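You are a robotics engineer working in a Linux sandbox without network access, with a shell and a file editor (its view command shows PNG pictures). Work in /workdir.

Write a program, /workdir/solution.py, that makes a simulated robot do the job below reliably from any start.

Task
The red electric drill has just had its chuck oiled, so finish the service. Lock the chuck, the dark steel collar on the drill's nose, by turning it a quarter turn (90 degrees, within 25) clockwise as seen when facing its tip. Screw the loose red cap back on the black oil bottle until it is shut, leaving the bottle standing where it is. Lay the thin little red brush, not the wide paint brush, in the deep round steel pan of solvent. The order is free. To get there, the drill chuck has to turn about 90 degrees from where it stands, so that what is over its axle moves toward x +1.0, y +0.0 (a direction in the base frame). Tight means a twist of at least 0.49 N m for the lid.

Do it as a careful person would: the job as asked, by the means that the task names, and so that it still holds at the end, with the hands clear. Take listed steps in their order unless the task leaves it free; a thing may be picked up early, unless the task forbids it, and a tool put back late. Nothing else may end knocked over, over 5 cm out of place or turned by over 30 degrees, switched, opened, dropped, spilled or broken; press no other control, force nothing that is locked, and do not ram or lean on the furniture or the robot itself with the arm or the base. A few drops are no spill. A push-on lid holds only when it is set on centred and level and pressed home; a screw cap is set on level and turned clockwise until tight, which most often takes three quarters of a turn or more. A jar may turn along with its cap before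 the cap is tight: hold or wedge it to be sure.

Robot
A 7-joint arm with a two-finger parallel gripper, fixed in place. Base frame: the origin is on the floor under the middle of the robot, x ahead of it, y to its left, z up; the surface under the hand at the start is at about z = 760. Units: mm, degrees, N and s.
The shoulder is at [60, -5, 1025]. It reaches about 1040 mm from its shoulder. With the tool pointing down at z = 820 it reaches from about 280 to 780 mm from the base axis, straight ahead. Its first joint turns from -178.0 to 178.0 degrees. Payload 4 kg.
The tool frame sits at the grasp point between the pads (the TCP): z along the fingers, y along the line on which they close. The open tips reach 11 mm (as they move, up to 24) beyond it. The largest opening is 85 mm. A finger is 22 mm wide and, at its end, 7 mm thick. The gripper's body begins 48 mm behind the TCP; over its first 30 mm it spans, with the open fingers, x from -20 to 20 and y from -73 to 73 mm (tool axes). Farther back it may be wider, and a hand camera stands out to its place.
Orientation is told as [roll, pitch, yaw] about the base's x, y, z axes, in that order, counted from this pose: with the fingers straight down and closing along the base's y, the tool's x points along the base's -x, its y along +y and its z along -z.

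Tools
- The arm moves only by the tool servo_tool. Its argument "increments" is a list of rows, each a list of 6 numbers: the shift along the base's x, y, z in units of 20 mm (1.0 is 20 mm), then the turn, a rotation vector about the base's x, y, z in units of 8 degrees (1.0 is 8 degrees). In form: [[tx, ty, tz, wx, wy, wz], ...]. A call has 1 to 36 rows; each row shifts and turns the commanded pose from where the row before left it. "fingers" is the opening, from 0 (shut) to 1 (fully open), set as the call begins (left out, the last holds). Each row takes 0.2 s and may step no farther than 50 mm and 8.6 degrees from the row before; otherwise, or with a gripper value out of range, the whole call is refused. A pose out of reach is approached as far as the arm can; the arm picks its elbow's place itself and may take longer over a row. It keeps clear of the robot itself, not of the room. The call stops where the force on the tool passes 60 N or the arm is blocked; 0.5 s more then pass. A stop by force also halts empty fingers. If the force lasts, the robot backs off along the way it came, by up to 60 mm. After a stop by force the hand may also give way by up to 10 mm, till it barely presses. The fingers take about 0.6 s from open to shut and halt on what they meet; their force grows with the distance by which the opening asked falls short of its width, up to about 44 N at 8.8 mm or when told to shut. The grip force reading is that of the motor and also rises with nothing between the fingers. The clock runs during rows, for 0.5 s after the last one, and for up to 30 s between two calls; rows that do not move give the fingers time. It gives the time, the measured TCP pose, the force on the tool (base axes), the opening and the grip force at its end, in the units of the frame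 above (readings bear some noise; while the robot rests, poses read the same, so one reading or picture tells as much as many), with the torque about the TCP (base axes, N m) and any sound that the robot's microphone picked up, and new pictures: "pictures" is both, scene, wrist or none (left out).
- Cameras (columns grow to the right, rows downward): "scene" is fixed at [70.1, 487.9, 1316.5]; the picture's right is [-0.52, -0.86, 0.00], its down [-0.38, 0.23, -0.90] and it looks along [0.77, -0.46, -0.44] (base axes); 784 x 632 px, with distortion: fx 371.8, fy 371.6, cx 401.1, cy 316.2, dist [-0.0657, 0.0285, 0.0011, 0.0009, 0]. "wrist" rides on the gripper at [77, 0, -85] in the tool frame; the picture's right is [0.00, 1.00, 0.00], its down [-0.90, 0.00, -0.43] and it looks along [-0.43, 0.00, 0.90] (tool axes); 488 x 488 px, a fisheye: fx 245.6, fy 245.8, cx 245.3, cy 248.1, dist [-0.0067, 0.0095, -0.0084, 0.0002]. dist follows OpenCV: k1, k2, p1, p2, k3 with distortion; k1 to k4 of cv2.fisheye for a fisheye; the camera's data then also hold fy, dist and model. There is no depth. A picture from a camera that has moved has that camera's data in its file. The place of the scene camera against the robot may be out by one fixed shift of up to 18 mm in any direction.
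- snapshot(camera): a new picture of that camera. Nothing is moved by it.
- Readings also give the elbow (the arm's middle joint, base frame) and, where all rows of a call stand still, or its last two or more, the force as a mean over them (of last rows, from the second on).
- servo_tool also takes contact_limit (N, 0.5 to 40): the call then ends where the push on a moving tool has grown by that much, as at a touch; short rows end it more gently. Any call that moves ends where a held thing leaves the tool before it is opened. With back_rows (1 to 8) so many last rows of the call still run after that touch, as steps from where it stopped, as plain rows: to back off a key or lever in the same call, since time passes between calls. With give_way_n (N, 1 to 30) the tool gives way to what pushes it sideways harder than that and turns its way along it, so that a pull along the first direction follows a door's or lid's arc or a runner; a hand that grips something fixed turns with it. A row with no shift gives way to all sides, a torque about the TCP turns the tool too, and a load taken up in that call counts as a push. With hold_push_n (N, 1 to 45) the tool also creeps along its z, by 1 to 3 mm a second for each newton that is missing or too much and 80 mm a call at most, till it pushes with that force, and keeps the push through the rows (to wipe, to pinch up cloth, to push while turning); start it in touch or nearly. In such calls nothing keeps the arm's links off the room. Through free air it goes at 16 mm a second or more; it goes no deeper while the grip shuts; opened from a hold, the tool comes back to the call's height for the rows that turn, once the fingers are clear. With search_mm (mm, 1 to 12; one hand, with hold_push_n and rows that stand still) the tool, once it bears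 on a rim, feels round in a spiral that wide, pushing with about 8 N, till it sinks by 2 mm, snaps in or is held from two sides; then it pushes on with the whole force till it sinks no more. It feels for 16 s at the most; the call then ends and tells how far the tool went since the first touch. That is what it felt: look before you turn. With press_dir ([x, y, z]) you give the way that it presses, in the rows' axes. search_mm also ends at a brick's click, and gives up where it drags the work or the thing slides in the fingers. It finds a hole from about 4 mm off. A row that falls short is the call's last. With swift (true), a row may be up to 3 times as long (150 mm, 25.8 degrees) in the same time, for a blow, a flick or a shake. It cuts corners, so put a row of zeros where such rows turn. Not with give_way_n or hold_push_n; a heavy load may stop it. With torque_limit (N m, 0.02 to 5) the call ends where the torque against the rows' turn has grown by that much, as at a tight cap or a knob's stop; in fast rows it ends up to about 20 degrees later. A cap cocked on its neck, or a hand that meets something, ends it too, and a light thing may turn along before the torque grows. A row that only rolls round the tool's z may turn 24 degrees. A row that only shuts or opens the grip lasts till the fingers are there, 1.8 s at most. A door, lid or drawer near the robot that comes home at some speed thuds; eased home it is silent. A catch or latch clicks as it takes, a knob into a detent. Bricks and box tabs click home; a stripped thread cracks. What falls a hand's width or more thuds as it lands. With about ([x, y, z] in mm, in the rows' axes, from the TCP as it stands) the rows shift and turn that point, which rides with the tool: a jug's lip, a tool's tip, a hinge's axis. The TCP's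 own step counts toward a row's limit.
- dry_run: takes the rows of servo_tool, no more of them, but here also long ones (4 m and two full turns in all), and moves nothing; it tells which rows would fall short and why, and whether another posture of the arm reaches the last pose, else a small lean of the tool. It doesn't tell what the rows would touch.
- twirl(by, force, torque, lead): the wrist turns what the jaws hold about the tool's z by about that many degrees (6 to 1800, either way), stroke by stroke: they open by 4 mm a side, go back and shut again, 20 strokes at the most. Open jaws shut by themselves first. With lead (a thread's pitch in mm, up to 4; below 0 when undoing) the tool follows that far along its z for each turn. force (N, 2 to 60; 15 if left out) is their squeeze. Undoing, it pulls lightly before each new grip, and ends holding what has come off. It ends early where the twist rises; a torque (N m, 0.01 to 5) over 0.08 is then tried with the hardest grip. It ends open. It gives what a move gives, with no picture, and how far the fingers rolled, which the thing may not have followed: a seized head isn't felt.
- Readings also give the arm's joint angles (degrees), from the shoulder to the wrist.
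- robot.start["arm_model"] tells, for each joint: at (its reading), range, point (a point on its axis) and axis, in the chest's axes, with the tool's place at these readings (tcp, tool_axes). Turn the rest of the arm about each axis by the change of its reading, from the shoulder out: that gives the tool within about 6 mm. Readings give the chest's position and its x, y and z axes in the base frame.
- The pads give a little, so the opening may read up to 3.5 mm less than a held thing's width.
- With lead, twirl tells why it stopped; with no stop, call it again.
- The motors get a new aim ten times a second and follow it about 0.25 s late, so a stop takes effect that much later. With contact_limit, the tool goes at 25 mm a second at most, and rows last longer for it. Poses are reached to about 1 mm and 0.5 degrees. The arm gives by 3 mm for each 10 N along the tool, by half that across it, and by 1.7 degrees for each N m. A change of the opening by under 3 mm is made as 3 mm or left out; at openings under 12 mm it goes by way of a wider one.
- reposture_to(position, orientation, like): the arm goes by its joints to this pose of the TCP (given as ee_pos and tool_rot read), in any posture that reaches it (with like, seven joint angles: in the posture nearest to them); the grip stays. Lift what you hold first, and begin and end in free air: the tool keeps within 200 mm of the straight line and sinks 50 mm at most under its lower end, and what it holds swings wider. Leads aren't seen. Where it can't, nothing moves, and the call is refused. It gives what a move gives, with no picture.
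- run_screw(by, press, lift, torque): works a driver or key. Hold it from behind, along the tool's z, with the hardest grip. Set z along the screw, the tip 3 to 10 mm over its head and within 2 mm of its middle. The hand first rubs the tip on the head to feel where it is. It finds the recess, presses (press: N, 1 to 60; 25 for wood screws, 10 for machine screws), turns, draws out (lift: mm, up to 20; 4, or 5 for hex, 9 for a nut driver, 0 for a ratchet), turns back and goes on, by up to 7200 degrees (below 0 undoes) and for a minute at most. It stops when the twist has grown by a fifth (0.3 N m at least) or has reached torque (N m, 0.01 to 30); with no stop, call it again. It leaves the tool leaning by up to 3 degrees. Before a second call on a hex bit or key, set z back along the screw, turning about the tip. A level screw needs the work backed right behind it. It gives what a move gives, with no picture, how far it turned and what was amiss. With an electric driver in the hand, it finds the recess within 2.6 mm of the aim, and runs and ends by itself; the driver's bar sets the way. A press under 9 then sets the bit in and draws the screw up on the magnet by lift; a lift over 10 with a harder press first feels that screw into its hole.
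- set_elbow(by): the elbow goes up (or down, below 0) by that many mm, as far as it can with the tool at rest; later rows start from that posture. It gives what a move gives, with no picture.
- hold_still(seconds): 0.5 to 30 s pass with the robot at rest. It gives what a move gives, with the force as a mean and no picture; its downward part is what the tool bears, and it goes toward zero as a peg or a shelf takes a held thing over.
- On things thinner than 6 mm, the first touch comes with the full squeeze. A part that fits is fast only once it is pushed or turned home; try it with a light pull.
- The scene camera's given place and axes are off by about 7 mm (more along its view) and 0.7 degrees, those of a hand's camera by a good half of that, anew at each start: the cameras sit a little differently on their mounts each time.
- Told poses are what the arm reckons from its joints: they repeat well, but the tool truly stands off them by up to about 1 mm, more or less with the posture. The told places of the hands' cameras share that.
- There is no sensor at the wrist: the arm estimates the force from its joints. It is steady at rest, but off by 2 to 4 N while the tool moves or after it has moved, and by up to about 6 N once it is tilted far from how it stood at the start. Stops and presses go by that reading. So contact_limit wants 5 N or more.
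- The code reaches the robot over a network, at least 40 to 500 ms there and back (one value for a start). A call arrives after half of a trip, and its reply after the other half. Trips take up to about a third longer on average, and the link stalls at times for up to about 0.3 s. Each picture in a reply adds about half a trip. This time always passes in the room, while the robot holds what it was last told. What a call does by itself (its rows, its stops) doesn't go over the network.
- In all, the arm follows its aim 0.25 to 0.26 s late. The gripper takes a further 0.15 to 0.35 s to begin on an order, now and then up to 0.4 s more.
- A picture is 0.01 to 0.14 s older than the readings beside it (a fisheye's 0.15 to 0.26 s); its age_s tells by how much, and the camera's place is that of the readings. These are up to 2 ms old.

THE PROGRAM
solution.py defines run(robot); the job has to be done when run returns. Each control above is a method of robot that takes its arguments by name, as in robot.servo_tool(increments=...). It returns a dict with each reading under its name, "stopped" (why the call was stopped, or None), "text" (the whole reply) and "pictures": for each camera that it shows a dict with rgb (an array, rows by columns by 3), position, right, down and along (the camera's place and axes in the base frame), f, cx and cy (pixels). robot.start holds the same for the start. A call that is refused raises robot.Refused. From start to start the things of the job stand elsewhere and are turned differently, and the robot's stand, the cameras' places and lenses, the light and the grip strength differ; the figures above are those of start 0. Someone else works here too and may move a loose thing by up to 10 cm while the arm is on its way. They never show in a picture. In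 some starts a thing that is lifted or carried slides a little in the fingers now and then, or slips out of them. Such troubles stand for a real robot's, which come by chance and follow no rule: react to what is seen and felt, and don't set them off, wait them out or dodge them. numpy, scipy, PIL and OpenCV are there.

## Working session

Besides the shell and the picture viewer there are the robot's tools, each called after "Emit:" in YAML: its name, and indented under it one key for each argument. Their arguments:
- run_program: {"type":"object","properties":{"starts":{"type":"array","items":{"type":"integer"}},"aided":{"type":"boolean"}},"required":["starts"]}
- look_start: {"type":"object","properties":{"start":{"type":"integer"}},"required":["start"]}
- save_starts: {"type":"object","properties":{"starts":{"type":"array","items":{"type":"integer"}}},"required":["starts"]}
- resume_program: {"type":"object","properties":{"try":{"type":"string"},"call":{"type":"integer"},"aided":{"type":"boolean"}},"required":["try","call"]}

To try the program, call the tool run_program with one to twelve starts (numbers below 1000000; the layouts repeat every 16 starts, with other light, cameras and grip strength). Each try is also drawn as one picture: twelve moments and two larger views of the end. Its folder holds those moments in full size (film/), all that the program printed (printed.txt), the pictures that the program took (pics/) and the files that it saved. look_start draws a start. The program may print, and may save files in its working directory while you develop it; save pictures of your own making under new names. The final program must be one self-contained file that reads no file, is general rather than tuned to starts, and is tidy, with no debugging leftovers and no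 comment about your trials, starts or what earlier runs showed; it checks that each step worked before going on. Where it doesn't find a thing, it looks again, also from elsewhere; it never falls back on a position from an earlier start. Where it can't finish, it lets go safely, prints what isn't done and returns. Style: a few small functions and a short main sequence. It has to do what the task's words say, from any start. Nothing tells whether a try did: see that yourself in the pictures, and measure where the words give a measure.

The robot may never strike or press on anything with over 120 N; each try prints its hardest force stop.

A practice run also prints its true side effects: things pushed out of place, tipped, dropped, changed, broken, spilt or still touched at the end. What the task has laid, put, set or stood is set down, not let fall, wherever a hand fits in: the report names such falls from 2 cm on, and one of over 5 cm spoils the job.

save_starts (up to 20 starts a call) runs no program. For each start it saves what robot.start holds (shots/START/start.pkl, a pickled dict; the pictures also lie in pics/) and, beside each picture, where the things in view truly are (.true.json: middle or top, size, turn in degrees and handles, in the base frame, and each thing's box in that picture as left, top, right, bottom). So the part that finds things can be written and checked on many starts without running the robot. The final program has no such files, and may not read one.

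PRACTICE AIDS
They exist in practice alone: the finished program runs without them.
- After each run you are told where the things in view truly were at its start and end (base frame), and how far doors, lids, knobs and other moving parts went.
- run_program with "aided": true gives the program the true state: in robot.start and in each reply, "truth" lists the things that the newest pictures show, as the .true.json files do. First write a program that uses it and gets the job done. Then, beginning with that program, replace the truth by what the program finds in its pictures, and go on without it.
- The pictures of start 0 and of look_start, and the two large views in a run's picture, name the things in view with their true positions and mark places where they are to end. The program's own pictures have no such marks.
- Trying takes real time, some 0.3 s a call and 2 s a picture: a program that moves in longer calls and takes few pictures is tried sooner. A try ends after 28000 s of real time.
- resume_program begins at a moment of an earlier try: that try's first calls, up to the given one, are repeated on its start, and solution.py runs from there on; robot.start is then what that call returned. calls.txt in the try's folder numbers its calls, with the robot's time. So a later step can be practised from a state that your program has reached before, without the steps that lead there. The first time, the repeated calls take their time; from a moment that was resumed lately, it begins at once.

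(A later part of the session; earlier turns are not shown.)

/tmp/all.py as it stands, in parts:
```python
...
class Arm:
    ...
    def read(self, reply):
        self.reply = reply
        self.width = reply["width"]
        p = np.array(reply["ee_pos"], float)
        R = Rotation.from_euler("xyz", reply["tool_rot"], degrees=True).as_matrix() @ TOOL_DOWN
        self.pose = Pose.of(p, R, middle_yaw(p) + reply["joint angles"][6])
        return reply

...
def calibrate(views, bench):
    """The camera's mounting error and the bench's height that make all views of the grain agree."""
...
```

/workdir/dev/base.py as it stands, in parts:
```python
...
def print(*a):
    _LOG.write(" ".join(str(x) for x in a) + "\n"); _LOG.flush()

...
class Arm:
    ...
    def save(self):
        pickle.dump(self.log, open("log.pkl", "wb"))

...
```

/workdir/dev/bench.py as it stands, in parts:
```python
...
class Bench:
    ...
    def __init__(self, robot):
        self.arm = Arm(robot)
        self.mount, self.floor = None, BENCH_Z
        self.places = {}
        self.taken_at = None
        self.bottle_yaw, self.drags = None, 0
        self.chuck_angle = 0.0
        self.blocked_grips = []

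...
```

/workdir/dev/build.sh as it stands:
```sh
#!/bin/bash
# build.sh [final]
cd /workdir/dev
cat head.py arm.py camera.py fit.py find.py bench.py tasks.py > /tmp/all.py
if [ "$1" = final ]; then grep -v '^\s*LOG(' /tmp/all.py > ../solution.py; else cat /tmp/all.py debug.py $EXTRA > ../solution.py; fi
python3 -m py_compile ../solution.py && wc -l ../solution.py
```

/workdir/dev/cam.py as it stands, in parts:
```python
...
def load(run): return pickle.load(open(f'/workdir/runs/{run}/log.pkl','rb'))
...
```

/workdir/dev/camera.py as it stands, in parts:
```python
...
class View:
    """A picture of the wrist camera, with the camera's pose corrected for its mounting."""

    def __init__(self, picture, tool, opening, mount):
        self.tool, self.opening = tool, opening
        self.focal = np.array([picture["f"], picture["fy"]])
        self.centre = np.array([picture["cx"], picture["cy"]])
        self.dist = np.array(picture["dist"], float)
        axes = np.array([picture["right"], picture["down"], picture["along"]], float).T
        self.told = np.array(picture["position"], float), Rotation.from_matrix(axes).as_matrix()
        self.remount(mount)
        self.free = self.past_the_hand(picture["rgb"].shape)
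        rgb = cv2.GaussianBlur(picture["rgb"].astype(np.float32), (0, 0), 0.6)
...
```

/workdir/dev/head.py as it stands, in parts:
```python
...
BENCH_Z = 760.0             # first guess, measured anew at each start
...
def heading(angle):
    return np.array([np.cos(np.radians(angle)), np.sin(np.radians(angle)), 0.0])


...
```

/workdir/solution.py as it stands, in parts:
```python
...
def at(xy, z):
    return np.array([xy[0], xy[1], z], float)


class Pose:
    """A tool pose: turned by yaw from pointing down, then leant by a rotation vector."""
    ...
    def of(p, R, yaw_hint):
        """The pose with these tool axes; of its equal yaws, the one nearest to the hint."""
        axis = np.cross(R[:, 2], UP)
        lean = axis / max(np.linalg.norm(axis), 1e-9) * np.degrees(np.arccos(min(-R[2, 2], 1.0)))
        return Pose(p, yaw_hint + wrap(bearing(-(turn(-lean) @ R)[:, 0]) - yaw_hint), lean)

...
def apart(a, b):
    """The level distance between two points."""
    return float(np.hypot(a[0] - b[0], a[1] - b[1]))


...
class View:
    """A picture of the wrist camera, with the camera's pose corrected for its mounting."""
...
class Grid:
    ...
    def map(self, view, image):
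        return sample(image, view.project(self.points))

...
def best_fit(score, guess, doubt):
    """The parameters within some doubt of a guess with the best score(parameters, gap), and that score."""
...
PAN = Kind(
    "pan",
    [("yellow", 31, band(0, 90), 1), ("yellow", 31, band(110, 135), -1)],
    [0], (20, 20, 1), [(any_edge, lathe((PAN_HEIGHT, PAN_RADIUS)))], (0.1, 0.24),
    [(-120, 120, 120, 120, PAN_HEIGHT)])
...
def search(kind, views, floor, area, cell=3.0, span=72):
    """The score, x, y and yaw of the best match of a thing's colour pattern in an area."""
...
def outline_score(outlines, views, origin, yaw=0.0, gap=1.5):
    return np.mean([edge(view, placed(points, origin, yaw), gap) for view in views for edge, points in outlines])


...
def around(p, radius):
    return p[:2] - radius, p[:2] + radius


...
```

Emit:
run_program:
  starts: [2000,2001,2002,2003,3108,3109,3110,3111,4216,4217,4218,4219]

```text
start 2000: the program ran to its end; ended at 381 s after 259 calls; force stops 0; side effects: none; picture: runs/020_start2000/film.png
truly, at the start (base frame, mm): drill chuck middle [650.0, 381.0, 793.0], turned to -0.0 degrees (shut 0.0, open 360.0); motor oil bottle middle [647.0, 230.0, 871.0], turned 15.0 degrees; small grease brush middle [392.0, 156.0, 765.0], turned 169.0 degrees; parts wash pan middle [620.0, -160.0, 798.0], turned -24.0 degrees; lid middle [420.0, 380.0, 771.0], turned -90.0 degrees
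truly, at the end (base frame, mm): drill chuck middle [650.0, 380.0, 793.0], turned to -91.3 degrees (shut 0.0, open 360.0); motor oil bottle middle [649.0, 229.0, 871.0], turned 19.0 degrees; parts wash pan middle [620.0, -160.0, 798.0], turned -24.0 degrees; lid middle [649.0, 229.0, 976.0], turned -20.0 degrees
truly, parts that move: drill chuck turns from 0 (shut) to 360 (open) degrees: -0 at the start, -91.3 to -0 on the way, -91.3 at the end; drill trigger slides from 0 (shut) to 6 (open) mm: -0 at the start, -0 to -0 on the way, -0 at the end; roller lever turns from 0 (shut) to 18 (open) degrees: 0.1 at the start, 0.1 to 0.1 on the way, 0.1 at the end; selector wheel turns from -36 (shut) to 36 (open) degrees: 0 at the start, 0 to 0 on the way, 0 at the end; lever roller turns from 0 (shut) to 360 (open) degrees: 0.1 at the start, 0.1 to 0.1 on the way, 0.1 at the end
The service is finished.

start 2001: the program ran to its end; ended at 321 s after 222 calls; force stops 0; side effects: none; picture: runs/020_start2001/film.png
truly, at the start (base frame, mm): drill chuck middle [650.0, 381.0, 793.0], turned to -0.0 degrees (shut 0.0, open 360.0); motor oil bottle middle [615.0, 203.0, 871.0], turned -27.0 degrees; small grease brush middle [403.0, 273.0, 765.0], turned -178.0 degrees; parts wash pan middle [587.0, -175.0, 798.0], turned -27.0 degrees
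truly, at the end (base frame, mm): drill chuck middle [649.0, 380.0, 793.0], turned to -90.9 degrees (shut 0.0, open 360.0); motor oil bottle middle [616.0, 201.0, 871.0], turned -24.0 degrees; parts wash pan middle [587.0, -175.0, 798.0], turned -27.0 degrees; lid middle [616.0, 201.0, 976.0], turned -25.0 degrees
truly, parts that move: drill chuck turns from 0 (shut) to 360 (open) degrees: -0 at the start, -91.3 to -0 on the way, -90.9 at the end; drill trigger slides from 0 (shut) to 6 (open) mm: -0 at the start, -0 to -0 on the way, -0 at the end; roller lever turns from 0 (shut) to 18 (open) degrees: 0.1 at the start, 0.1 to 0.1 on the way, 0.1 at the end; selector wheel turns from -36 (shut) to 36 (open) degrees: 0 at the start, 0 to 0 on the way, 0 at the end; lever roller turns from 0 (shut) to 360 (open) degrees: 0.1 at the start, 0.1 to 0.1 on the way, 0.1 at the end
The service is finished.

start 2002: the program ran to its end; ended at 316 s after 207 calls; force stops 0; side effects: none; picture: runs/020_start2002/film.png
truly, at the start (base frame, mm): drill chuck middle [600.0, 331.0, 793.0], turned to -0.0 degrees (shut 0.0, open 360.0); motor oil bottle middle [570.0, 171.0, 871.0], turned -113.0 degrees; small grease brush middle [423.0, 207.0, 765.0], turned 77.0 degrees; parts wash pan middle [578.0, -90.0, 798.0], turned -13.0 degrees; lid middle [370.0, 330.0, 771.0], turned -90.0 degrees
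truly, at the end (base frame, mm): drill chuck middle [601.0, 331.0, 793.0], turned to -90.7 degrees (shut 0.0, open 360.0); motor oil bottle middle [571.0, 171.0, 871.0], turned -112.0 degrees; parts wash pan middle [578.0, -90.0, 798.0], turned -13.0 degrees; lid middle [571.0, 171.0, 976.0], turned -30.0 degrees
truly, parts that move: drill chuck turns from 0 (shut) to 360 (open) degrees: -0 at the start, -90.7 to -0 on the way, -90.7 at the end; drill trigger slides from 0 (shut) to 6 (open) mm: -0 at the start, -0 to -0 on the way, -0 at the end; roller lever turns from 0 (shut) to 18 (open) degrees: 0.1 at the start, 0.1 to 0.1 on the way, 0.1 at the end; selector wheel turns from -36 (shut) to 36 (open) degrees: 0 at the start, 0 to 0 on the way, 0 at the end; lever roller turns from 0 (shut) to 360 (open) degrees: 0.1 at the start, 0.1 to 0.1 on the way, 0.1 at the end
The service is finished.

start 2003: the program ran to its end; ended at 375 s after 253 calls; force stops 0; side effects: none; picture: runs/020_start2003/film.png
truly, at the start (base frame, mm): drill chuck middle [650.0, 331.0, 793.0], turned to -0.0 degrees (shut 0.0, open 360.0); motor oil bottle middle [602.0, 206.0, 871.0], turned 85.0 degrees; small grease brush middle [626.0, 49.0, 765.0], turned -168.0 degrees; parts wash pan middle [572.0, -248.0, 798.0], turned 174.0 degrees
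truly, at the end (base frame, mm): drill chuck middle [651.0, 330.0, 793.0], turned to -92.5 degrees (shut 0.0, open 360.0); motor oil bottle middle [601.0, 204.0, 871.0], turned 80.0 degrees; parts wash pan middle [572.0, -248.0, 798.0], turned 174.0 degrees; lid middle [601.0, 204.0, 976.0], turned -28.0 degrees
truly, parts that move: drill chuck turns from 0 (shut) to 360 (open) degrees: -0 at the start, -92.5 to -0 on the way, -92.5 at the end; drill trigger slides from 0 (shut) to 6 (open) mm: -0 at the start, -0 to -0 on the way, -0 at the end; roller lever turns from 0 (shut) to 18 (open) degrees: 0.1 at the start, 0.1 to 0.1 on the way, 0.1 at the end; lever roller turns from 0 (shut) to 360 (open) degrees: 0.1 at the start, 0.1 to 0.1 on the way, 0.1 at the end; selector wheel turns from -36 (shut) to 36 (open) degrees: 0 at the start, 0 to 0 on the way, 0 at the end
The service is finished.

start 3108: the program ran to its end; ended at 414 s after 219 calls; force stops 0; side effects: none; picture: runs/020_start3108/film.png
truly, at the start (base frame, mm): drill chuck middle [700.0, 331.0, 793.0], turned to -0.0 degrees (shut 0.0, open 360.0); motor oil bottle middle [638.0, 149.0, 871.0], turned -73.0 degrees; small grease brush middle [429.0, 183.0, 765.0], turned -133.0 degrees; parts wash pan middle [661.0, -99.0, 798.0], turned 159.0 degrees
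truly, at the end (base frame, mm): drill chuck middle [700.0, 330.0, 793.0], turned to -90.1 degrees (shut 0.0, open 360.0); motor oil bottle middle [638.0, 148.0, 871.0], turned -71.0 degrees; parts wash pan middle [661.0, -99.0, 798.0], turned 159.0 degrees; lid middle [638.0, 148.0, 976.0], turned -18.0 degrees
truly, parts that move: drill chuck turns from 0 (shut) to 360 (open) degrees: -0 at the start, -90.1 to 0.1 on the way, -90.1 at the end; drill trigger slides from 0 (shut) to 6 (open) mm: -0 at the start, -0 to -0 on the way, -0 at the end; roller lever turns from 0 (shut) to 18 (open) degrees: 0.1 at the start, 0.1 to 0.1 on the way, 0.1 at the end; selector wheel turns from -36 (shut) to 36 (open) degrees: 0 at the start, 0 to 0 on the way, 0 at the end; lever roller turns from 0 (shut) to 360 (open) degrees: 0.1 at the start, 0.1 to 0.1 on the way, 0.1 at the end
The service is finished.

start 3109: the program ran to its end; ended at 499 s after 310 calls; force stops 0; side effects: none; picture: runs/020_start3109/film.png
truly, at the start (base frame, mm): drill chuck middle [600.0, 381.0, 793.0], turned to -0.0 degrees (shut 0.0, open 360.0); motor oil bottle middle [627.0, 270.0, 871.0], turned -10.0 degrees; small grease brush middle [360.0, 319.0, 765.0], turned -13.0 degrees; parts wash pan middle [553.0, -14.0, 798.0], turned -75.0 degrees
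truly, at the end (base frame, mm): drill chuck middle [600.0, 381.0, 793.0], turned to -94.5 degrees (shut 0.0, open 360.0); motor oil bottle middle [627.0, 266.0, 871.0], turned -7.0 degrees; parts wash pan middle [553.0, -14.0, 798.0], turned -75.0 degrees; lid middle [627.0, 266.0, 976.0], turned 49.0 degrees
truly, parts that move: drill chuck turns from 0 (shut) to 360 (open) degrees: -0 at the start, -94.5 to -0 on the way, -94.5 at the end; drill trigger slides from 0 (shut) to 6 (open) mm: -0 at the start, -0 to -0 on the way, -0 at the end; roller lever turns from 0 (shut) to 18 (open) degrees: 0.1 at the start, 0.1 to 0.1 on the way, 0.1 at the end; lever roller turns from 0 (shut) to 360 (open) degrees: 0.1 at the start, 0.1 to 0.1 on the way, 0.1 at the end; selector wheel turns from -36 (shut) to 36 (open) degrees: 0 at the start, 0 to 0 on the way, 0 at the end
soak_brush: the pan is not where it was
soak_brush: the fingers closed to 0 mm and not on the brush
The service is finished.

start 3110: the program ran to its end; ended at 423 s after 286 calls; force stops 0; side effects: none; picture: runs/020_start3110/film.png
truly, at the start (base frame, mm): drill chuck middle [650.0, 331.0, 793.0], turned to -0.0 degrees (shut 0.0, open 360.0); motor oil bottle middle [562.0, 226.0, 871.0], turned -71.0 degrees; small grease brush middle [358.0, -168.0, 765.0], turned -73.0 degrees; parts wash pan middle [744.0, 14.0, 798.0], turned -179.0 degrees
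truly, at the end (base frame, mm): drill chuck middle [649.0, 330.0, 793.0], turned to -91.8 degrees (shut 0.0, open 360.0); motor oil bottle middle [562.0, 225.0, 871.0], turned -69.0 degrees; parts wash pan middle [744.0, 14.0, 798.0], turned -179.0 degrees; lid middle [562.0, 225.0, 976.0], turned -20.0 degrees
truly, parts that move: drill chuck turns from 0 (shut) to 360 (open) degrees: -0 at the start, -91.8 to -0 on the way, -91.8 at the end; drill trigger slides from 0 (shut) to 6 (open) mm: -0 at the start, -0 to -0 on the way, -0 at the end; roller lever turns from 0 (shut) to 18 (open) degrees: 0.1 at the start, 0.1 to 0.1 on the way, 0.1 at the end; selector wheel turns from -36 (shut) to 36 (open) degrees: 0 at the start, 0 to 0 on the way, 0 at the end
The service is finished.

start 3111: the program ran to its end; ended at 401 s after 263 calls; force stops 0; side effects: none; picture: runs/020_start3111/film.png
truly, at the start (base frame, mm): drill chuck middle [600.0, 381.0, 793.0], turned to -0.0 degrees (shut 0.0, open 360.0); motor oil bottle middle [664.0, 208.0, 871.0], turned -174.0 degrees; small grease brush middle [362.0, 248.0, 765.0], turned 72.0 degrees; parts wash pan middle [580.0, -60.0, 798.0], turned -38.0 degrees
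truly, at the end (base frame, mm): drill chuck middle [600.0, 380.0, 793.0], turned to -93.6 degrees (shut 0.0, open 360.0); motor oil bottle middle [665.0, 202.0, 871.0], turned -176.0 degrees; parts wash pan middle [580.0, -60.0, 798.0], turned -38.0 degrees; lid middle [665.0, 202.0, 976.0], turned 23.0 degrees
truly, parts that move: drill chuck turns from 0 (shut) to 360 (open) degrees: -0 at the start, -93.6 to -0 on the way, -93.6 at the end; drill trigger slides from 0 (shut) to 6 (open) mm: -0 at the start, -0 to -0 on the way, -0 at the end; roller lever turns from 0 (shut) to 18 (open) degrees: 0.1 at the start, 0.1 to 0.1 on the way, 0.1 at the end; selector wheel turns from -36 (shut) to 36 (open) degrees: 0 at the start, 0 to 0 on the way, 0 at the end; lever roller turns from 0 (shut) to 360 (open) degrees: 0.1 at the start, 0.1 to 0.1 on the way, 0.1 at the end
The service is finished.

start 4216: the program ran to its end; ended at 393 s after 247 calls; force stops 0; side effects: none; picture: runs/020_start4216/film.png
truly, at the start (base frame, mm): drill chuck middle [650.0, 381.0, 793.0], turned to -0.0 degrees (shut 0.0, open 360.0); motor oil bottle middle [640.0, 196.0, 871.0], turned 160.0 degrees; small grease brush middle [387.0, 119.0, 765.0], turned 31.0 degrees; parts wash pan middle [662.0, -55.0, 798.0], turned 84.0 degrees; lid middle [420.0, 380.0, 771.0], turned -90.0 degrees
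truly, at the end (base frame, mm): drill chuck middle [650.0, 380.0, 793.0], turned to -91.7 degrees (shut 0.0, open 360.0); motor oil bottle middle [640.0, 194.0, 871.0], turned 163.0 degrees; parts wash pan middle [662.0, -55.0, 798.0], turned 84.0 degrees; lid middle [640.0, 194.0, 976.0], turned -24.0 degrees
truly, parts that move: drill chuck turns from 0 (shut) to 360 (open) degrees: -0 at the start, -91.7 to -0 on the way, -91.7 at the end; drill trigger slides from 0 (shut) to 6 (open) mm: -0 at the start, -0 to -0 on the way, -0 at the end; roller lever turns from 0 (shut) to 18 (open) degrees: 0.1 at the start, 0.1 to 0.1 on the way, 0.1 at the end; selector wheel turns from -36 (shut) to 36 (open) degrees: 0 at the start, 0 to 0 on the way, 0 at the end; lever roller turns from 0 (shut) to 360 (open) degrees: 0.1 at the start, 0.1 to 0.1 on the way, 0.1 at the end
The service is finished.

start 4217: the program ran to its end; ended at 541 s after 313 calls; force stops 0; side effects: none; picture: runs/020_start4217/film.png
truly, at the start (base frame, mm): drill chuck middle [700.0, 431.0, 793.0], turned to -0.0 degrees (shut 0.0, open 360.0); motor oil bottle middle [622.0, 201.0, 871.0], turned -99.0 degrees; small grease brush middle [489.0, 324.0, 765.0], turned 8.0 degrees; parts wash pan middle [617.0, -120.0, 798.0], turned -148.0 degrees; lid middle [470.0, 430.0, 771.0], turned -90.0 degrees
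truly, at the end (base frame, mm): drill chuck middle [700.0, 430.0, 793.0], turned to -94.7 degrees (shut 0.0, open 360.0); motor oil bottle middle [623.0, 201.0, 871.0], turned -99.0 degrees; parts wash pan middle [617.0, -120.0, 798.0], turned -148.0 degrees; lid middle [623.0, 201.0, 976.0], turned -16.0 degrees
truly, parts that move: drill chuck turns from 0 (shut) to 360 (open) degrees: -0 at the start, -94.8 to -0 on the way, -94.7 at the end; drill trigger slides from 0 (shut) to 6 (open) mm: -0 at the start, -0 to -0 on the way, -0 at the end; roller lever turns from 0 (shut) to 18 (open) degrees: 0.1 at the start, 0.1 to 0.1 on the way, 0.1 at the end; selector wheel turns from -36 (shut) to 36 (open) degrees: 0 at the start, 0 to 0 on the way, 0 at the end; lever roller turns from 0 (shut) to 360 (open) degrees: 0.1 at the start, 0.1 to 0.1 on the way, 0.1 at the end
shut_bottle: a move was cut short: stopped in row 15: the held thing left the tool; the commanded pose is now the measured one
The service is finished.

start 4218: the program ran to its end; ended at 348 s after 239 calls; force stops 0; side effects: none; picture: runs/020_start4218/film.png
truly, at the start (base frame, mm): drill chuck middle [600.0, 331.0, 793.0], turned to -0.0 degrees (shut 0.0, open 360.0); motor oil bottle middle [568.0, 171.0, 871.0], turned -133.0 degrees; small grease brush middle [389.0, 205.0, 765.0], turned -73.0 degrees; parts wash pan middle [578.0, -175.0, 798.0], turned -33.0 degrees; lid middle [370.0, 330.0, 771.0], turned -90.0 degrees
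truly, at the end (base frame, mm): drill chuck middle [601.0, 331.0, 793.0], turned to -90.5 degrees (shut 0.0, open 360.0); motor oil bottle middle [569.0, 171.0, 871.0], turned -133.0 degrees; parts wash pan middle [578.0, -175.0, 798.0], turned -33.0 degrees; lid middle [569.0, 171.0, 976.0], turned 47.0 degrees
truly, parts that move: drill chuck turns from 0 (shut) to 360 (open) degrees: -0 at the start, -90.5 to -0 on the way, -90.5 at the end; drill trigger slides from 0 (shut) to 6 (open) mm: -0 at the start, -0 to -0 on the way, -0 at the end; roller lever turns from 0 (shut) to 18 (open) degrees: 0.1 at the start, 0.1 to 0.1 on the way, 0.1 at the end; selector wheel turns from -36 (shut) to 36 (open) degrees: 0 at the start, 0 to 0 on the way, 0 at the end; lever roller turns from 0 (shut) to 360 (open) degrees: 0.1 at the start, 0.1 to 0.1 on the way, 0.1 at the end
The service is finished.

start 4219: the program ran to its end; ended at 669 s after 395 calls; force stops 0; side effects: none; picture: runs/020_start4219/film.png
truly, at the start (base frame, mm): drill chuck middle [600.0, 381.0, 793.0], turned to -0.0 degrees (shut 0.0, open 360.0); motor oil bottle middle [569.0, 182.0, 871.0], turned 168.0 degrees; small grease brush middle [447.0, -15.0, 765.0], turned -112.0 degrees; parts wash pan middle [690.0, 6.0, 798.0], turned 2.0 degrees
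truly, at the end (base frame, mm): drill chuck middle [600.0, 380.0, 793.0], turned to -93.5 degrees (shut 0.0, open 360.0); motor oil bottle middle [569.0, 181.0, 871.0], turned 171.0 degrees; small grease brush middle [435.0, -94.0, 765.0], turned -111.0 degrees; parts wash pan middle [690.0, 6.0, 798.0], turned 2.0 degrees; lid middle [569.0, 181.0, 976.0], turned -30.0 degrees
truly, parts that move: drill chuck turns from 0 (shut) to 360 (open) degrees: -0 at the start, -93.5 to -0 on the way, -93.5 at the end; drill trigger slides from 0 (shut) to 6 (open) mm: -0 at the start, -0 to -0 on the way, -0 at the end; roller lever turns from 0 (shut) to 18 (open) degrees: 0.1 at the start, 0.1 to 0.1 on the way, 0.1 at the end; selector wheel turns from -36 (shut) to 36 (open) degrees: 0 at the start, 0 to 0 on the way, 0 at the end; lever roller turns from 0 (shut) to 360 (open) degrees: 0.1 at the start, 0.1 to 0.1 on the way, 0.1 at the end
soak_brush: something is in the way of the brush
soak_brush: the pan is not where it was
soak_brush: the pan is not where it was
soak_brush: the pan is not where it was
soak_brush: the pan is not where it was
Not done: the brush is not in the pan
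```

```bash
cd /workdir; cat > dev/sheet.py <<'EOF'
import sys,glob
from PIL import Image, ImageDraw
run=sys.argv[1]; idx=eval(sys.argv[2]); W=int(sys.argv[3]) if len(sys.argv)>3 else 320
fs=sorted(glob.glob(f'/workdir/runs/{run}/pics/*wrist.png'),key=lambda f:int(f.split('/')[-1].split('_')[0]))
print(len(fs))
fs=[fs[i] for i in idx]
cols=min(len(fs),1280//W)
im=Image.new('RGB',(cols*W,((len(fs)+cols-1)//cols)*W))
for i,f in enumerate(fs):
    c=Image.open(f).convert('RGB').resize((W,W)); ImageDraw.Draw(c).text((4,4),f.split('/')[-1],fill=(255,255,0)); im.paste(c,((i%cols)*W,(i//cols)*W))
im.save('/tmp/sheet.png')
EOF
python3 - <<'EOF'
import glob,json
for run in ('020_start4219','020_start3109'):
    fs=sorted(glob.glob(f'/workdir/runs/{run}/pics/*wrist.json'))
    print(run,[(i-len(fs),f[-14:-11],[round(x) for x in json.load(open(f))['position']]) for i,f in enumerate(fs) if json.load(open(f))['position'][2]<1030][-12:])
EOF
python3 dev/sheet.py 020_start4219 "[-37,-36,-28,-21,-14,-7,-6,-5]"
```

```text
020_start4219 [(-36, '287', [689, -31, 995]), (-35, '291', [416, -144, 977]), (-34, '299', [671, -27, 994]), (-27, '327', [689, -31, 994]), (-26, '331', [416, -144, 977]), (-25, '338', [670, -27, 994]), (-18, '366', [689, -31, 994]), (-17, '371', [417, -145, 977]), (-16, '378', [671, -27, 994]), (-9, '406', [690, -31, 995]), (-8, '410', [415, -144, 977]), (-7, '417', [670, -26, 995])]
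020_start3109 [(-56, '066', [329, 442, 868]), (-23, '229', [557, 464, 1011]), (-22, '255', [557, 460, 1012]), (-21, '258', [557, 22, 994]), (-20, '263', [267, 343, 976]), (-19, '270', [523, 5, 994]), (-12, '298', [552, -51, 994]), (-11, '302', [417, 308, 977]), (-4, '331', [553, -52, 993]), (-3, '335', [508, 336, 976]), (-2, '343', [592, -20, 993]), (-1, '351', [594, -20, 992])]
91
```

View /tmp/sheet.png

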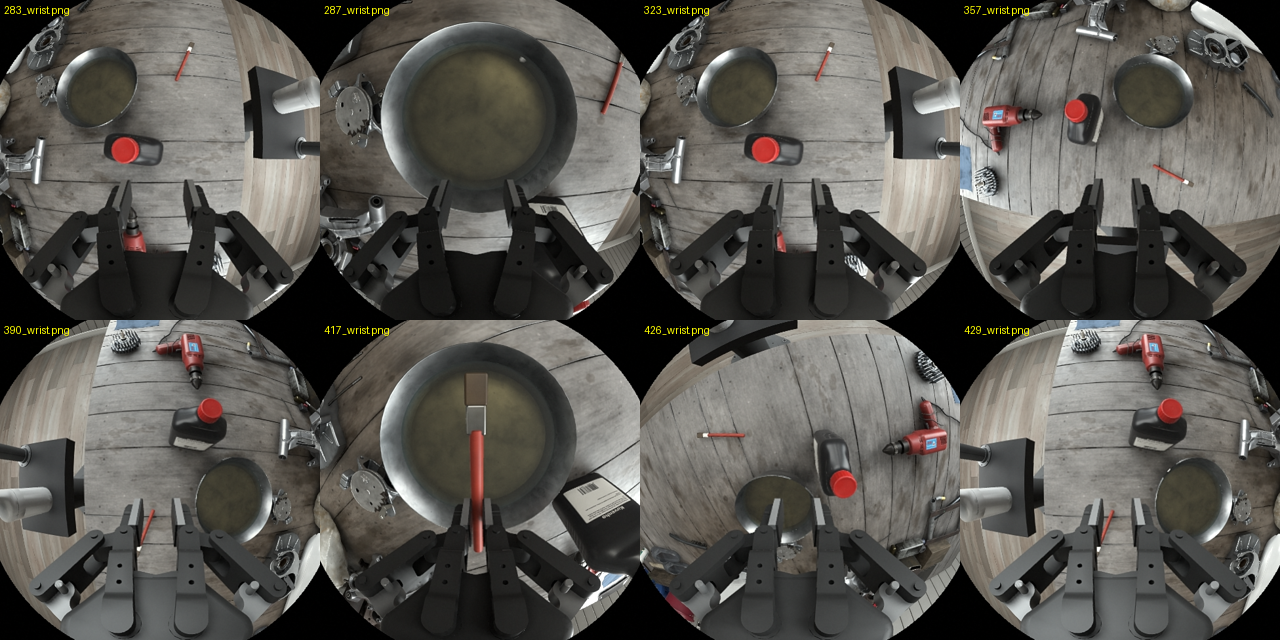

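```bash
cd /workdir; cat > dev/pv.py <<'EOF'
"""Views rebuilt from the saved pictures of any run."""
import sys,glob,json,numpy as np
sys.path.insert(0,'/workdir')
import solution as S
from PIL import Image
At=np.array([[0,1,0],[-0.9,0,-0.43],[-0.43,0,0.9]]).T
def files(run):
    return sorted([f for f in glob.glob(f'/workdir/runs/{run}/pics/*_wrist.json')],key=lambda f:int(f.split('/')[-1].split('_')[0]))
def tool(j):
    A=np.array([j['right'],j['down'],j['along']]).T
    R=S.Rotation.from_matrix(A@np.linalg.inv(At)).as_matrix()
    return S.Pose.of(np.array(j['position'])-R@[77,0,-85],R,0)
def view(f,opening=32,mount=np.zeros(6)):
    j=json.load(open(f)); j['rgb']=np.array(Image.open(f[:-5]+'.png').convert('RGB'))
    return S.View(j,tool(j),opening,mount)
PANS={0:(620,-160),1:(587,-175),2:(578,-90),3:(572,-248),4:(661,-99),5:(553,-14),6:(744,14),7:(580,-60),8:(662,-55),9:(617,-120),10:(578,-175),11:(690,6),12:(538,-1),13:(652,-64),14:(644,-38),15:(677,-72)}
def pan_views(run):
    pan=np.array(PANS[int(run.split('start')[1])%16],float)
    for f in files(run):
        t=tool(json.load(open(f)))
        if abs(t.p[2]-910)<6 and abs(S.apart(t.p,pan)-40)<12: yield f,pan
EOF
cat > dev/pantest.py <<'EOF'
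from pv import *
import os
from multiprocessing import Pool
def one(a):
    f,pan=a
    v=view(f,20)
    match,*g=S.search(S.PAN,[v],760,S.around(pan,130))
    fit,score=S.best_fit(lambda q,gap:S.outline_score(S.PAN.outlines,[v],S.at(q,760),q[2],gap),g,S.PAN.doubt)
    return f.split('/')[3]+'/'+f.split('/')[-1][:3],round(match,2),round(S.apart(g,pan)),round(score,2),round(S.apart(fit,pan),1)
if __name__=='__main__':
    jobs=[a for r in sorted(os.listdir('/workdir/runs')) if r[:3] in sys.argv[1:] for a in pan_views(r)]
    R=Pool(4).map(one,jobs)
    print(len(R)); 
    for k,name in ((1,'match'),(3,'outline')):
        print(name,np.percentile([r[k] for r in R],[0,5,25,50,100])); [print('  ',*r) for r in sorted(R,key=lambda r:r[k])[:8]]
    print('worst'); [print('  ',*r) for r in sorted(R,key=lambda r:-r[4])[:6]]
    print('worst guess'); [print('  ',*r) for r in sorted(R,key=lambda r:-r[2])[:4]]
EOF
cd dev; nproc; time python3 pantest.py 014 015 016 017 020
```

```text
2
158
match [0.06   0.1255 0.25   0.36   0.75  ]
   020_start4219/299 0.06 8 0.29 5.0
   020_start4219/338 0.06 12 0.27 6.9
   020_start4219/378 0.06 11 0.29 8.9
   020_start4219/417 0.06 12 0.27 6.8
   020_start3109/270 0.07 19 0.46 3.6
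   014_start5/259 0.09 19 0.35 5.3
   017_start102/292 0.09 41 0.1 20.9
   015_start22/305 0.1 49 0.09 36.6
outline [0.09 0.23 0.28 0.31 0.54]
   015_start22/305 0.1 49 0.09 36.6
   017_start102/292 0.09 41 0.1 20.9
   020_start4217/345 0.43 6 0.21 9.2
   020_start4217/354 0.71 12 0.21 8.1
   020_start3110/313 0.13 33 0.22 6.4
   014_start12/245 0.4 7 0.23 13.7
   014_start12/257 0.31 7 0.23 13.7
   014_start12/266 0.66 4 0.23 13.4
worst
   015_start22/305 0.1 49 0.09 36.6
   017_start102/292 0.09 41 0.1 20.9
   014_start12/245 0.4 7 0.23 13.7
   014_start12/257 0.31 7 0.23 13.7
   014_start12/266 0.66 4 0.23 13.4
   020_start4219/252 0.23 6 0.28 11.2
worst guess
   015_start22/305 0.1 49 0.09 36.6
   017_start102/292 0.09 41 0.1 20.9
   020_start3110/313 0.13 33 0.22 6.4
   014_start5/259 0.09 19 0.35 5.3
real	0m23.638s
user	0m41.523s
sys	0m3.087s
```

```bash
cd /workdir/dev; cat > mounts.py <<'EOF'
from pv import *
import os,pickle
from multiprocessing import Pool
def one(run):
    V=[view(f,85) for f in files(run)[:6]]
    m,floor,n=S.calibrate(V,760)
    return run,(m,floor,n)
if __name__=='__main__':
    M=pickle.load(open('mounts.pkl','rb')) if os.path.exists('mounts.pkl') else {}
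    runs=[r for r in sorted(os.listdir('/workdir/runs')) if r[:3] in sys.argv[1:] and r not in M]
    M.update(Pool(2).map(one,runs)); pickle.dump(M,open('mounts.pkl','wb'))
    print([(round(M[r][1],1),M[r][2]) for r in runs])
EOF
time python3 mounts.py 014 015 016 017 020
python3 - <<'EOF'
from pv import *
import cv2
fs=['020_start4219/pics/299','017_start102/pics/292','015_start22/pics/305','020_start4217/pics/345']
rows=[]
for f in fs:
    v=view(f'/workdir/runs/{f}_wrist.json',10)
    rgb=np.array(Image.open(f'/workdir/runs/{f}_wrist.png').convert('RGB'))
    y=np.clip((v.yellow+0.1)/0.4*255,0,255).astype(np.uint8)
    print(f,np.median(rgb[v.free>0],axis=0))
    rows.append(np.vstack([cv2.resize(rgb,(320,320)),cv2.resize(cv2.applyColorMap(y,cv2.COLORMAP_JET)[...,::-1]*(v.free>0)[...,None].astype(np.uint8),(320,320))]))
Image.fromarray(np.hstack(rows)).save('/tmp/a.png')
EOF
```

```text
[(np.float64(759.5), 731), (np.float64(759.1), 562), (np.float64(759.3), 532), (np.float64(760.8), 521), (np.float64(758.7), 735), (np.float64(757.7), 547), (np.float64(757.7), 757), (np.float64(759.6), 631), (np.float64(759.3), 809), (np.float64(760.0), 745), (np.float64(760.9), 778), (np.float64(760.7), 607), (np.float64(759.8), 652), (np.float64(761.3), 737), (np.float64(760.2), 658), (np.float64(759.9), 547), (np.float64(759.8), 768), (np.float64(760.8), 569), (np.float64(761.3), 634), (np.float64(759.8), 514), (np.float64(760.0), 726), (np.float64(761.0), 804), (np.float64(759.7), 667), (np.float64(760.9), 633), (np.float64(760.5), 627), (np.float64(759.9), 711), (np.float64(760.3), 719), (np.float64(760.1), 672), (np.float64(760.5), 725), (np.float64(759.2), 597), (np.float64(759.4), 744), (np.float64(760.2), 665), (np.float64(760.4), 483), (np.float64(760.2), 522), (np.float64(759.8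), 579), (np.float64(759.1), 640), (np.float64(761.0), 737), (np.float64(760.5), 652), (np.float64(759.0), 631), (np.float64(761.1), 819), (np.float64(758.6), 483), (np.float64(758.7), 667), (np.float64(758.8), 725), (np.float64(759.9), 624), (np.float64(758.6), 689), (np.float64(759.7), 605), (np.float64(759.1), 770), (np.float64(760.1), 722)]
020_start4219/pics/299 [75. 71. 60.]
017_start102/pics/292 [82. 76. 66.]
015_start22/pics/305 [90. 81. 70.]
020_start4217/pics/345 [88. 82. 76.]
real	1m30.409s
user	2m48.656s
sys	0m9.027s
```

View /tmp/a.png

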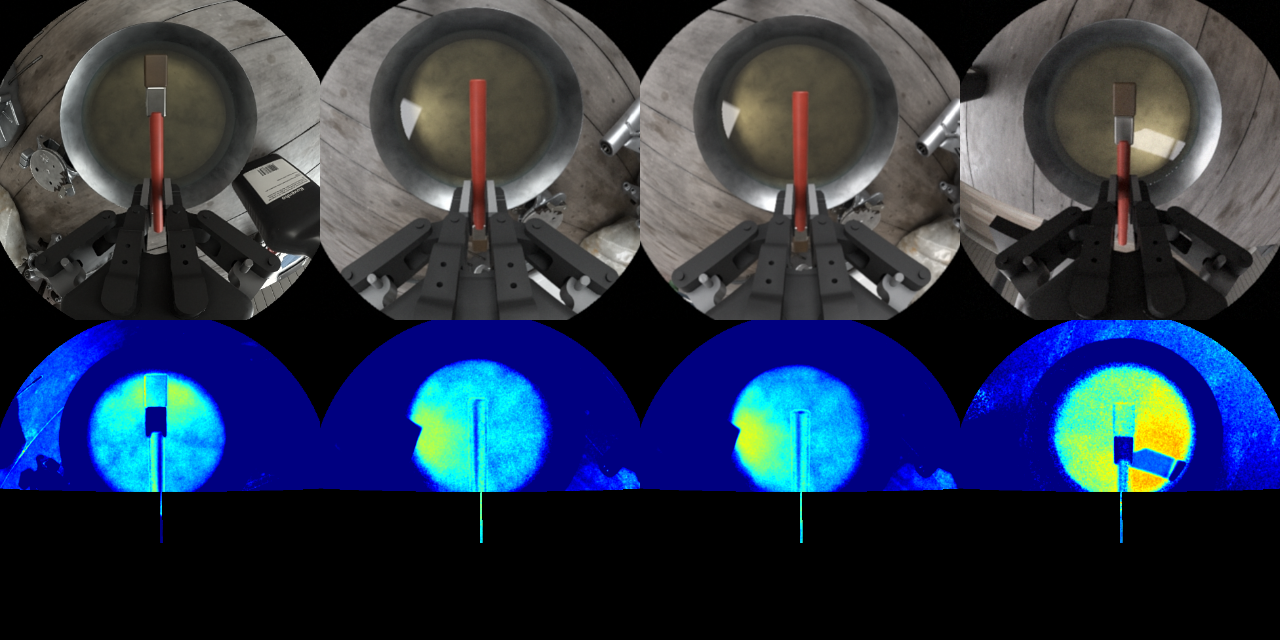

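```bash
cd /workdir/dev; python3 - <<'EOF'
from pv import *
for run in ('020_start4219','017_start102','020_start4217','020_start2001'):
    F=files(run); P={f for f,_ in pan_views(run)}
    out=[]
    for f in F[:6]+F[6:-4:7]+sorted(P)[:3]:
        v=view(f,32); rgb=np.array(Image.open(f[:-5]+'.png').convert('RGB')).astype(float)
        g=np.median(rgb[v.free>0],axis=0); h=rgb[400:470,200:290].reshape(-1,3).mean(0)
        out.append('%s%.2f/%.2f(%.2f/%.2f)'%('P' if f in P else '',g[0]/g[1],g[2]/g[1],h[0]/h[1],h[2]/h[1]))
    print(run,*out)
EOF
grep -n "View(\|\.colour\|grey" *.py | grep -v "^final\|^cam.py\|^e[0-9]" | cut -c1-170
```

```text
020_start4219 1.02/0.96(0.98/0.98) 1.03/0.95(0.98/0.99) 1.02/0.95(0.97/1.00) 1.04/0.96(0.99/0.97) 1.04/0.94(1.01/0.94) 1.04/0.94(1.03/0.92) 1.03/0.94(1.01/0.94) 1.04/0.96(0.98/0.99) 1.03/0.96(0.98/0.99) 1.06/0.95(1.03/0.92) 1.07/0.96(1.03/0.94) 1.07/0.95(1.03/0.94) 1.03/0.96(0.98/0.99) P1.04/0.85(1.02/0.93) 1.04/0.94(1.02/0.92) 1.03/0.96(0.99/0.97) 1.04/0.96(0.98/0.99) 1.03/0.95(1.02/0.94) P1.06/0.83(0.97/0.99) P1.04/0.85(1.02/0.93) P1.07/0.86(1.02/0.94)
017_start102 1.04/0.97(1.01/0.98) 1.04/0.98(1.01/0.98) 1.05/0.97(0.99/1.00) 1.05/0.97(1.01/0.98) 1.04/0.96(1.01/0.99) 1.04/0.96(1.03/0.97) 1.04/0.96(1.01/1.00) 1.05/0.98(1.01/0.98) 1.03/0.99(1.00/1.00) 1.04/0.98(0.95/1.06) 1.05/0.98(1.05/0.94) 1.08/0.98(1.03/0.98) P1.05/0.86(1.01/0.98) P1.09/0.87(0.99/1.00) P1.06/0.77(0.99/1.00)
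020_start4217 1.05/0.98(1.02/1.00) 1.06/0.97(1.01/1.00) 1.06/0.97(1.00/1.01) 1.06/0.98(1.03/1.00) 1.07/0.97(1.05/0.97) 1.07/0.96(1.06/0.96) 1.07/0.96(1.03/1.00) 1.07/0.98(1.01/1.00) 1.07/0.97(1.07/0.95) 1.06/0.98(1.01/1.01) 1.07/0.99(1.02/1.01) 1.08/0.97(1.06/0.98) 1.07/0.96(1.08/0.98) 1.08/0.99(1.03/1.00) P1.08/0.90(1.01/1.01) P1.09/0.93(1.06/0.96) P1.10/0.86(1.05/0.97)
020_start2001 1.07/0.96(1.04/0.99) 1.07/0.96(1.04/0.98) 1.07/0.96(1.02/1.00) 1.10/0.97(1.05/0.98) 1.09/0.95(1.05/0.97) 1.08/0.93(1.07/0.95) 1.09/0.93(1.11/0.97) 1.11/0.97(1.04/0.98) 1.09/0.98(1.04/0.98) 1.09/0.95(1.05/0.98) 1.08/0.97(1.07/0.97) 1.16/0.97(1.04/1.00) P1.10/0.88(1.04/0.99) P1.11/0.91(1.03/0.99) P1.10/0.84(1.03/0.99)
bench.py:49:        return View(picture, self.arm.pose, self.arm.width, np.zeros(6) if self.mount is None else self.mount)
camera.py:23:        grey = np.median(rgb[self.free > 0], axis=0)
camera.py:24:        self.colour = rgb / grey.astype(np.float32)
camera.py:25:        r, g, b = cv2.split(self.colour)
pv.py:15:    return S.View(j,tool(j),opening,mount)
tasks.py:55:    r, g, b = cv2.split(view.colour)
```

```bash
cd /workdir/dev; python3 - <<'EOF'
p='camera.py'; s=open(p).read()
a='''    """A picture of the wrist camera, with the camera's pose corrected for its mounting."""

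    def __init__(self, picture, tool, opening, mount):
'''
b='''    """A picture of the wrist camera, corrected for its mounting and for its tint, which the bench shows."""

    def __init__(self, picture, tool, opening, mount, tint):
'''
assert a in s; s=s.replace(a,b)
a='''        self.colour = rgb / grey.astype(np.float32)
'''
b='''        self.tint = grey / grey.mean() if tint is None else tint
        self.colour = rgb / (self.tint * grey.mean()).astype(np.float32)
'''
assert a in s; s=s.replace(a,b); open(p,'w').write(s)
p='bench.py'; s=open(p).read()
a='''        return View(picture, self.arm.pose, self.arm.width, np.zeros(6) if self.mount is None else self.mount)
'''
b='''        view = View(picture, self.arm.pose, self.arm.width, np.zeros(6) if self.mount is None else self.mount, self.tint)
        self.tint = view.tint
        return view
'''
b='''        mount = np.zeros(6) if self.mount is None else self.mount
        view = View(picture, self.arm.pose, self.arm.width, mount, self.tint)
        self.tint = view.tint
        return view
'''
assert a in s; s=s.replace(a,b)
a="        self.mount, self.floor = None, BENCH_Z\n"
b="        self.mount, self.tint, self.floor = None, None, BENCH_Z\n"
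assert a in s; s=s.replace(a,b); open(p,'w').write(s)
p='pv.py'; s=open(p).read()
s=s.replace("def view(f,opening=32,mount=np.zeros(6)):","def view(f,opening=32,mount=np.zeros(6),tint=None):").replace("opening,mount)\n","opening,mount,tint)\n"); open(p,'w').write(s)
EOF
./build.sh final
cat > audit.py <<'EOF'
from pv import *
import os,pickle
from multiprocessing import Pool
M=pickle.load(open('mounts.pkl','rb'))
def truth(layout):
    T={}
    for f in glob.glob(f'/workdir/shots/{layout}/**/*.true.json',recursive=True):
        d=json.load(open(f)); L=d if isinstance(d,list) else d.get('things',d)
        for t in L: T[t['name']]=t
    c=np.array(T['drill chuck']['centre'][:2]); b=T['small grease brush']
    return dict(chuck=c,cap=np.array([c[0]-230,c[1]-1]),bottle=np.array(T['motor oil bottle']['centre'][:2]),pan=np.array(T['parts wash pan']['centre'][:2]),
                brush=np.array(b['centre'][:2])-S.heading(b['yaw'])[:2]*20)
def scores(kind,V,floor,area,true):
    match,*g=S.search(kind,V,floor,area)
    fit,score=S.best_fit(lambda q,gap:S.outline_score(kind.outlines,V,S.at(q,floor),q[2],gap),g,kind.doubt)
    return round(float(match),2),round(float(score),2),round(S.apart(g,fit)),round(S.apart(fit,true),1)
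WHAT=sys.argv[1].split(',')
def one(run):
    mount,floor,_=M[run]; F=files(run); T=truth(int(run.split('start')[1])%16); out=[]
    tint=None if 'old' in WHAT else view(F[0],85).tint
    mk=lambda f,o:view(f,o,mount,tint)
    add=lambda tag,f,r:out.append((tag,run+'/'+f.split('/')[-1][:3],*r))
    if 'survey' in WHAT:
        V=[mk(f,85) for f in F[:6]]
        for k in S.KINDS: add('survey '+k.name,F[0],scores(k,V,floor,S.WORK_AREA,T[k.name]))
    tools=[tool(json.load(open(f))) for f in F]
    pans=[f for f,_ in pan_views(run)]
    if 'pan' in WHAT:
        for f in pans:
            i=F.index(f); held=abs(tools[i-1].p[2]-893)<8
            last=f==F[-1]
            v=mk(f,10 if held else 24 if last else 52)
            add('pan',f,scores(S.PAN,[v],floor,S.around(T['pan'],130),T['pan']))
            if not held: add('brush in pan' if last else 'no brush in pan',f,scores(S.BRUSH,[v],floor+5,S.around(T['pan'],50),T['pan']))
    if 'close' in WHAT:
        for i,(f,t) in enumerate(zip(F,tools)):
            if abs(t.p[2]-860)<5 and S.apart(t.p,T['cap'])<20: add('cap',f,scores(S.CAP,[mk(f,62)],floor,S.around(t.p,130),T['cap']))
            if abs(t.p[2]-893)<5 and t.R[2,2]<-0.999: add('brush',f,scores(S.BRUSH,[mk(f,32)],floor,S.around(t.p,130),t.p))
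            if 900<t.p[2]<940 and S.apart(t.p,T['chuck'])<70: add('chuck',f,scores(S.CHUCK,[mk(f,52)],floor,S.around(T['chuck'],130),T['chuck']))
    if 'bottle' in WHAT:
        idx=[i for i,t in enumerate(tools) if abs(t.p[2]-1035)<6 and S.apart(t.p,T['bottle'])<50]
        groups=[idx[k:k+4] for k in range(len(idx)-3) if idx[k+3]-idx[k]==3 and (k==0 or idx[k]-idx[k-1]>1)]
        for n,g in enumerate(groups):
            if n not in (0,1,len(groups)-1): continue
            V=[mk(F[i],85 if n==0 else 53) for i in g]
            add('bottle',F[g[0]],scores(S.BOTTLE,V,floor,S.around(T['bottle'],130),T['bottle']))
    return out
if __name__=='__main__':
    runs=[r for r in M if len(sys.argv)<3 or r[:3] in sys.argv[2:]]
    R=sum(Pool(2).map(one,runs),[])
    for tag in sorted({r[0] for r in R}):
        Q=[r for r in R if r[0]==tag]; P=lambda k:np.percentile([q[k] for q in Q],[0,5,50,95,100]).round(2).tolist()
        print(f'{tag:16}',len(Q),'match',P(2),'outline',P(3),'guess off',P(4)[2:],'err',P(5)[2:])
        if 'v' in WHAT: print('      ',min(Q,key=lambda q:q[2])[1:],min(Q,key=lambda q:q[3])[1:],max(Q,key=lambda q:q[5])[1:])
    for k in S.KINDS: print(k.name,k.least,end='; ')
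EOF
time python3 audit.py pan,old; echo; time python3 audit.py pan,v
```

```text
961 ../solution.py
brush in pan     47 match [0.61, 0.61, 0.7, 0.74, 0.76] outline [0.34, 0.36, 0.4, 0.44, 0.44] guess off [1.0, 4.0, 5.0] err [21.1, 23.5, 27.5]
no brush in pan  59 match [0.0, 0.0, 0.0, 0.0, 0.0] outline [0.0, 0.0, 0.01, 0.01, 0.03] guess off [8.0, 15.1, 18.0] err [69.3, 78.22, 83.3]
pan              158 match [0.07, 0.14, 0.38, 0.72, 0.75] outline [0.28, 0.32, 0.39, 0.49, 0.55] guess off [5.0, 12.15, 33.0] err [1.2, 3.9, 5.3]
bottle (0.3, 0.17); cap (0.45, 0.17); chuck (0.45, 0.08); pan (0.1, 0.24); brush (0.25, 0.1); 
brush in pan     47 match [0.63, 0.65, 0.72, 0.75, 0.76] outline [0.34, 0.35, 0.39, 0.43, 0.43] guess off [2.0, 4.7, 5.0] err [21.0, 23.32, 25.0]
       ('020_start3109/351', 0.63, 0.38, 1, 16.8) ('015_start27/283', 0.72, 0.34, 1, 17.4) ('020_start3108/256', 0.65, 0.34, 1, 25.0)
no brush in pan  59 match [0.0, 0.0, 0.0, 0.0, 0.0] outline [0.0, 0.0, 0.01, 0.01, 0.01] guess off [7.0, 12.0, 13.0] err [67.7, 77.43, 81.0]
       ('014_start0/243', 0.0, 0.01, 3, 68.7) ('014_start12/245', 0.0, 0.0, 9, 50.4) ('020_start2003/267', 0.0, 0.01, 12, 81.0)
pan              158 match [0.59, 0.62, 0.7, 0.75, 0.76] outline [0.28, 0.32, 0.39, 0.49, 0.55] guess off [5.5, 9.15, 11.0] err [1.2, 3.92, 5.2]
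       ('015_start31/279', 0.59, 0.43, 5, 1.2) ('020_start4216/262', 0.72, 0.28, 5, 2.9) ('020_start3109/343', 0.62, 0.37, 8, 5.2)
bottle (0.3, 0.17); cap (0.45, 0.17); chuck (0.45, 0.08); pan (0.1, 0.24); brush (0.25, 0.1); 
real	0m39.706s
user	1m13.537s
sys	0m2.019s

real	0m39.979s
user	1m9.977s
sys	0m2.492s
```

```bash
cd /workdir/dev; time python3 audit.py survey,close,bottle,v
```

```text
bottle           144 match [0.4, 0.41, 0.47, 0.78, 0.8] outline [0.23, 0.35, 0.41, 0.52, 0.57] guess off [27.5, 33.0, 35.0] err [0.9, 4.38, 10.6]
       ('016_start21/225', 0.4, 0.42, 31, 1.9) ('016_start19/185', 0.46, 0.23, 27, 10.6) ('016_start19/185', 0.46, 0.23, 27, 10.6)
brush            60 match [0.68, 0.7, 0.74, 0.76, 0.77] outline [0.39, 0.41, 0.48, 0.53, 0.55] guess off [2.0, 4.0, 4.0] err [1.15, 2.46, 98.9]
       ('015_start23/270', 0.68, 0.43, 3, 98.9) ('015_start29/311', 0.7, 0.39, 0, 2.4) ('015_start23/270', 0.68, 0.43, 3, 98.9)
cap              48 match [0.77, 0.77, 0.77, 0.77, 0.77] outline [0.47, 0.49, 0.54, 0.59, 0.61] guess off [7.0, 8.0, 8.0] err [0.9, 1.6, 2.2]
       ('014_start0/044', 0.77, 0.56, 7, 1.5) ('014_start5/043', 0.77, 0.47, 7, 0.1) ('020_start3109/044', 0.77, 0.52, 7, 2.2)
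chuck            102 match [0.71, 0.73, 0.74, 0.76, 0.78] outline [0.26, 0.29, 0.33, 0.37, 0.38] guess off [7.0, 15.0, 16.0] err [1.6, 2.9, 4.1]
       ('015_start22/284', 0.71, 0.32, 4, 0.8) ('014_start12/206', 0.74, 0.26, 5, 0.5) ('020_start3109/255', 0.74, 0.32, 15, 4.1)
survey bottle    48 match [0.55, 0.59, 0.65, 0.68, 0.68] outline [0.34, 0.35, 0.42, 0.5, 0.53] guess off [6.0, 14.65, 16.0] err [0.9, 2.0, 3.4]
       ('017_start108/000', 0.55, 0.4, 6, 1.9) ('020_start2000/000', 0.66, 0.34, 6, 0.8) ('020_start3109/000', 0.67, 0.44, 6, 3.4)
survey brush     48 match [0.75, 0.76, 0.83, 0.87, 0.88] outline [0.24, 0.27, 0.37, 0.48, 0.51] guess off [1.0, 3.65, 4.0] err [1.6, 2.73, 4.1]
       ('014_start5/000', 0.75, 0.28, 3, 2.0) ('015_start22/000', 0.83, 0.24, 2, 4.1) ('015_start22/000', 0.83, 0.24, 2, 4.1)
survey cap       48 match [0.8, 0.86, 0.92, 0.94, 0.94] outline [0.31, 0.34, 0.4, 0.55, 0.58] guess off [3.0, 6.0, 7.0] err [0.9, 2.52, 2.9]
       ('017_start108/000', 0.8, 0.31, 5, 2.7) ('017_start108/000', 0.8, 0.31, 5, 2.7) ('014_start12/000', 0.87, 0.32, 5, 2.9)
survey chuck     48 match [0.62, 0.69, 0.77, 0.84, 0.85] outline [0.06, 0.17, 0.24, 0.29, 0.31] guess off [9.0, 14.0, 19.0] err [2.35, 15.44, 54.6]
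       ('014_start12/000', 0.62, 0.06, 18, 50.7) ('014_start12/000', 0.62, 0.06, 18, 50.7) ('017_start108/000', 0.62, 0.06, 19, 54.6)
survey pan       48 match [0.66, 0.69, 0.84, 0.9, 0.9] outline [0.28, 0.29, 0.39, 0.5, 0.51] guess off [3.0, 5.65, 7.0] err [1.65, 2.76, 3.2]
       ('015_start31/000', 0.66, 0.4, 2, 1.2) ('014_start3/000', 0.85, 0.28, 7, 0.4) ('020_start3108/000', 0.76, 0.37, 2, 3.2)
bottle (0.3, 0.17); cap (0.45, 0.17); chuck (0.45, 0.08); pan (0.1, 0.24); brush (0.25, 0.1); 
real	5m38.089s
user	10m52.275s
sys	0m9.670s
```

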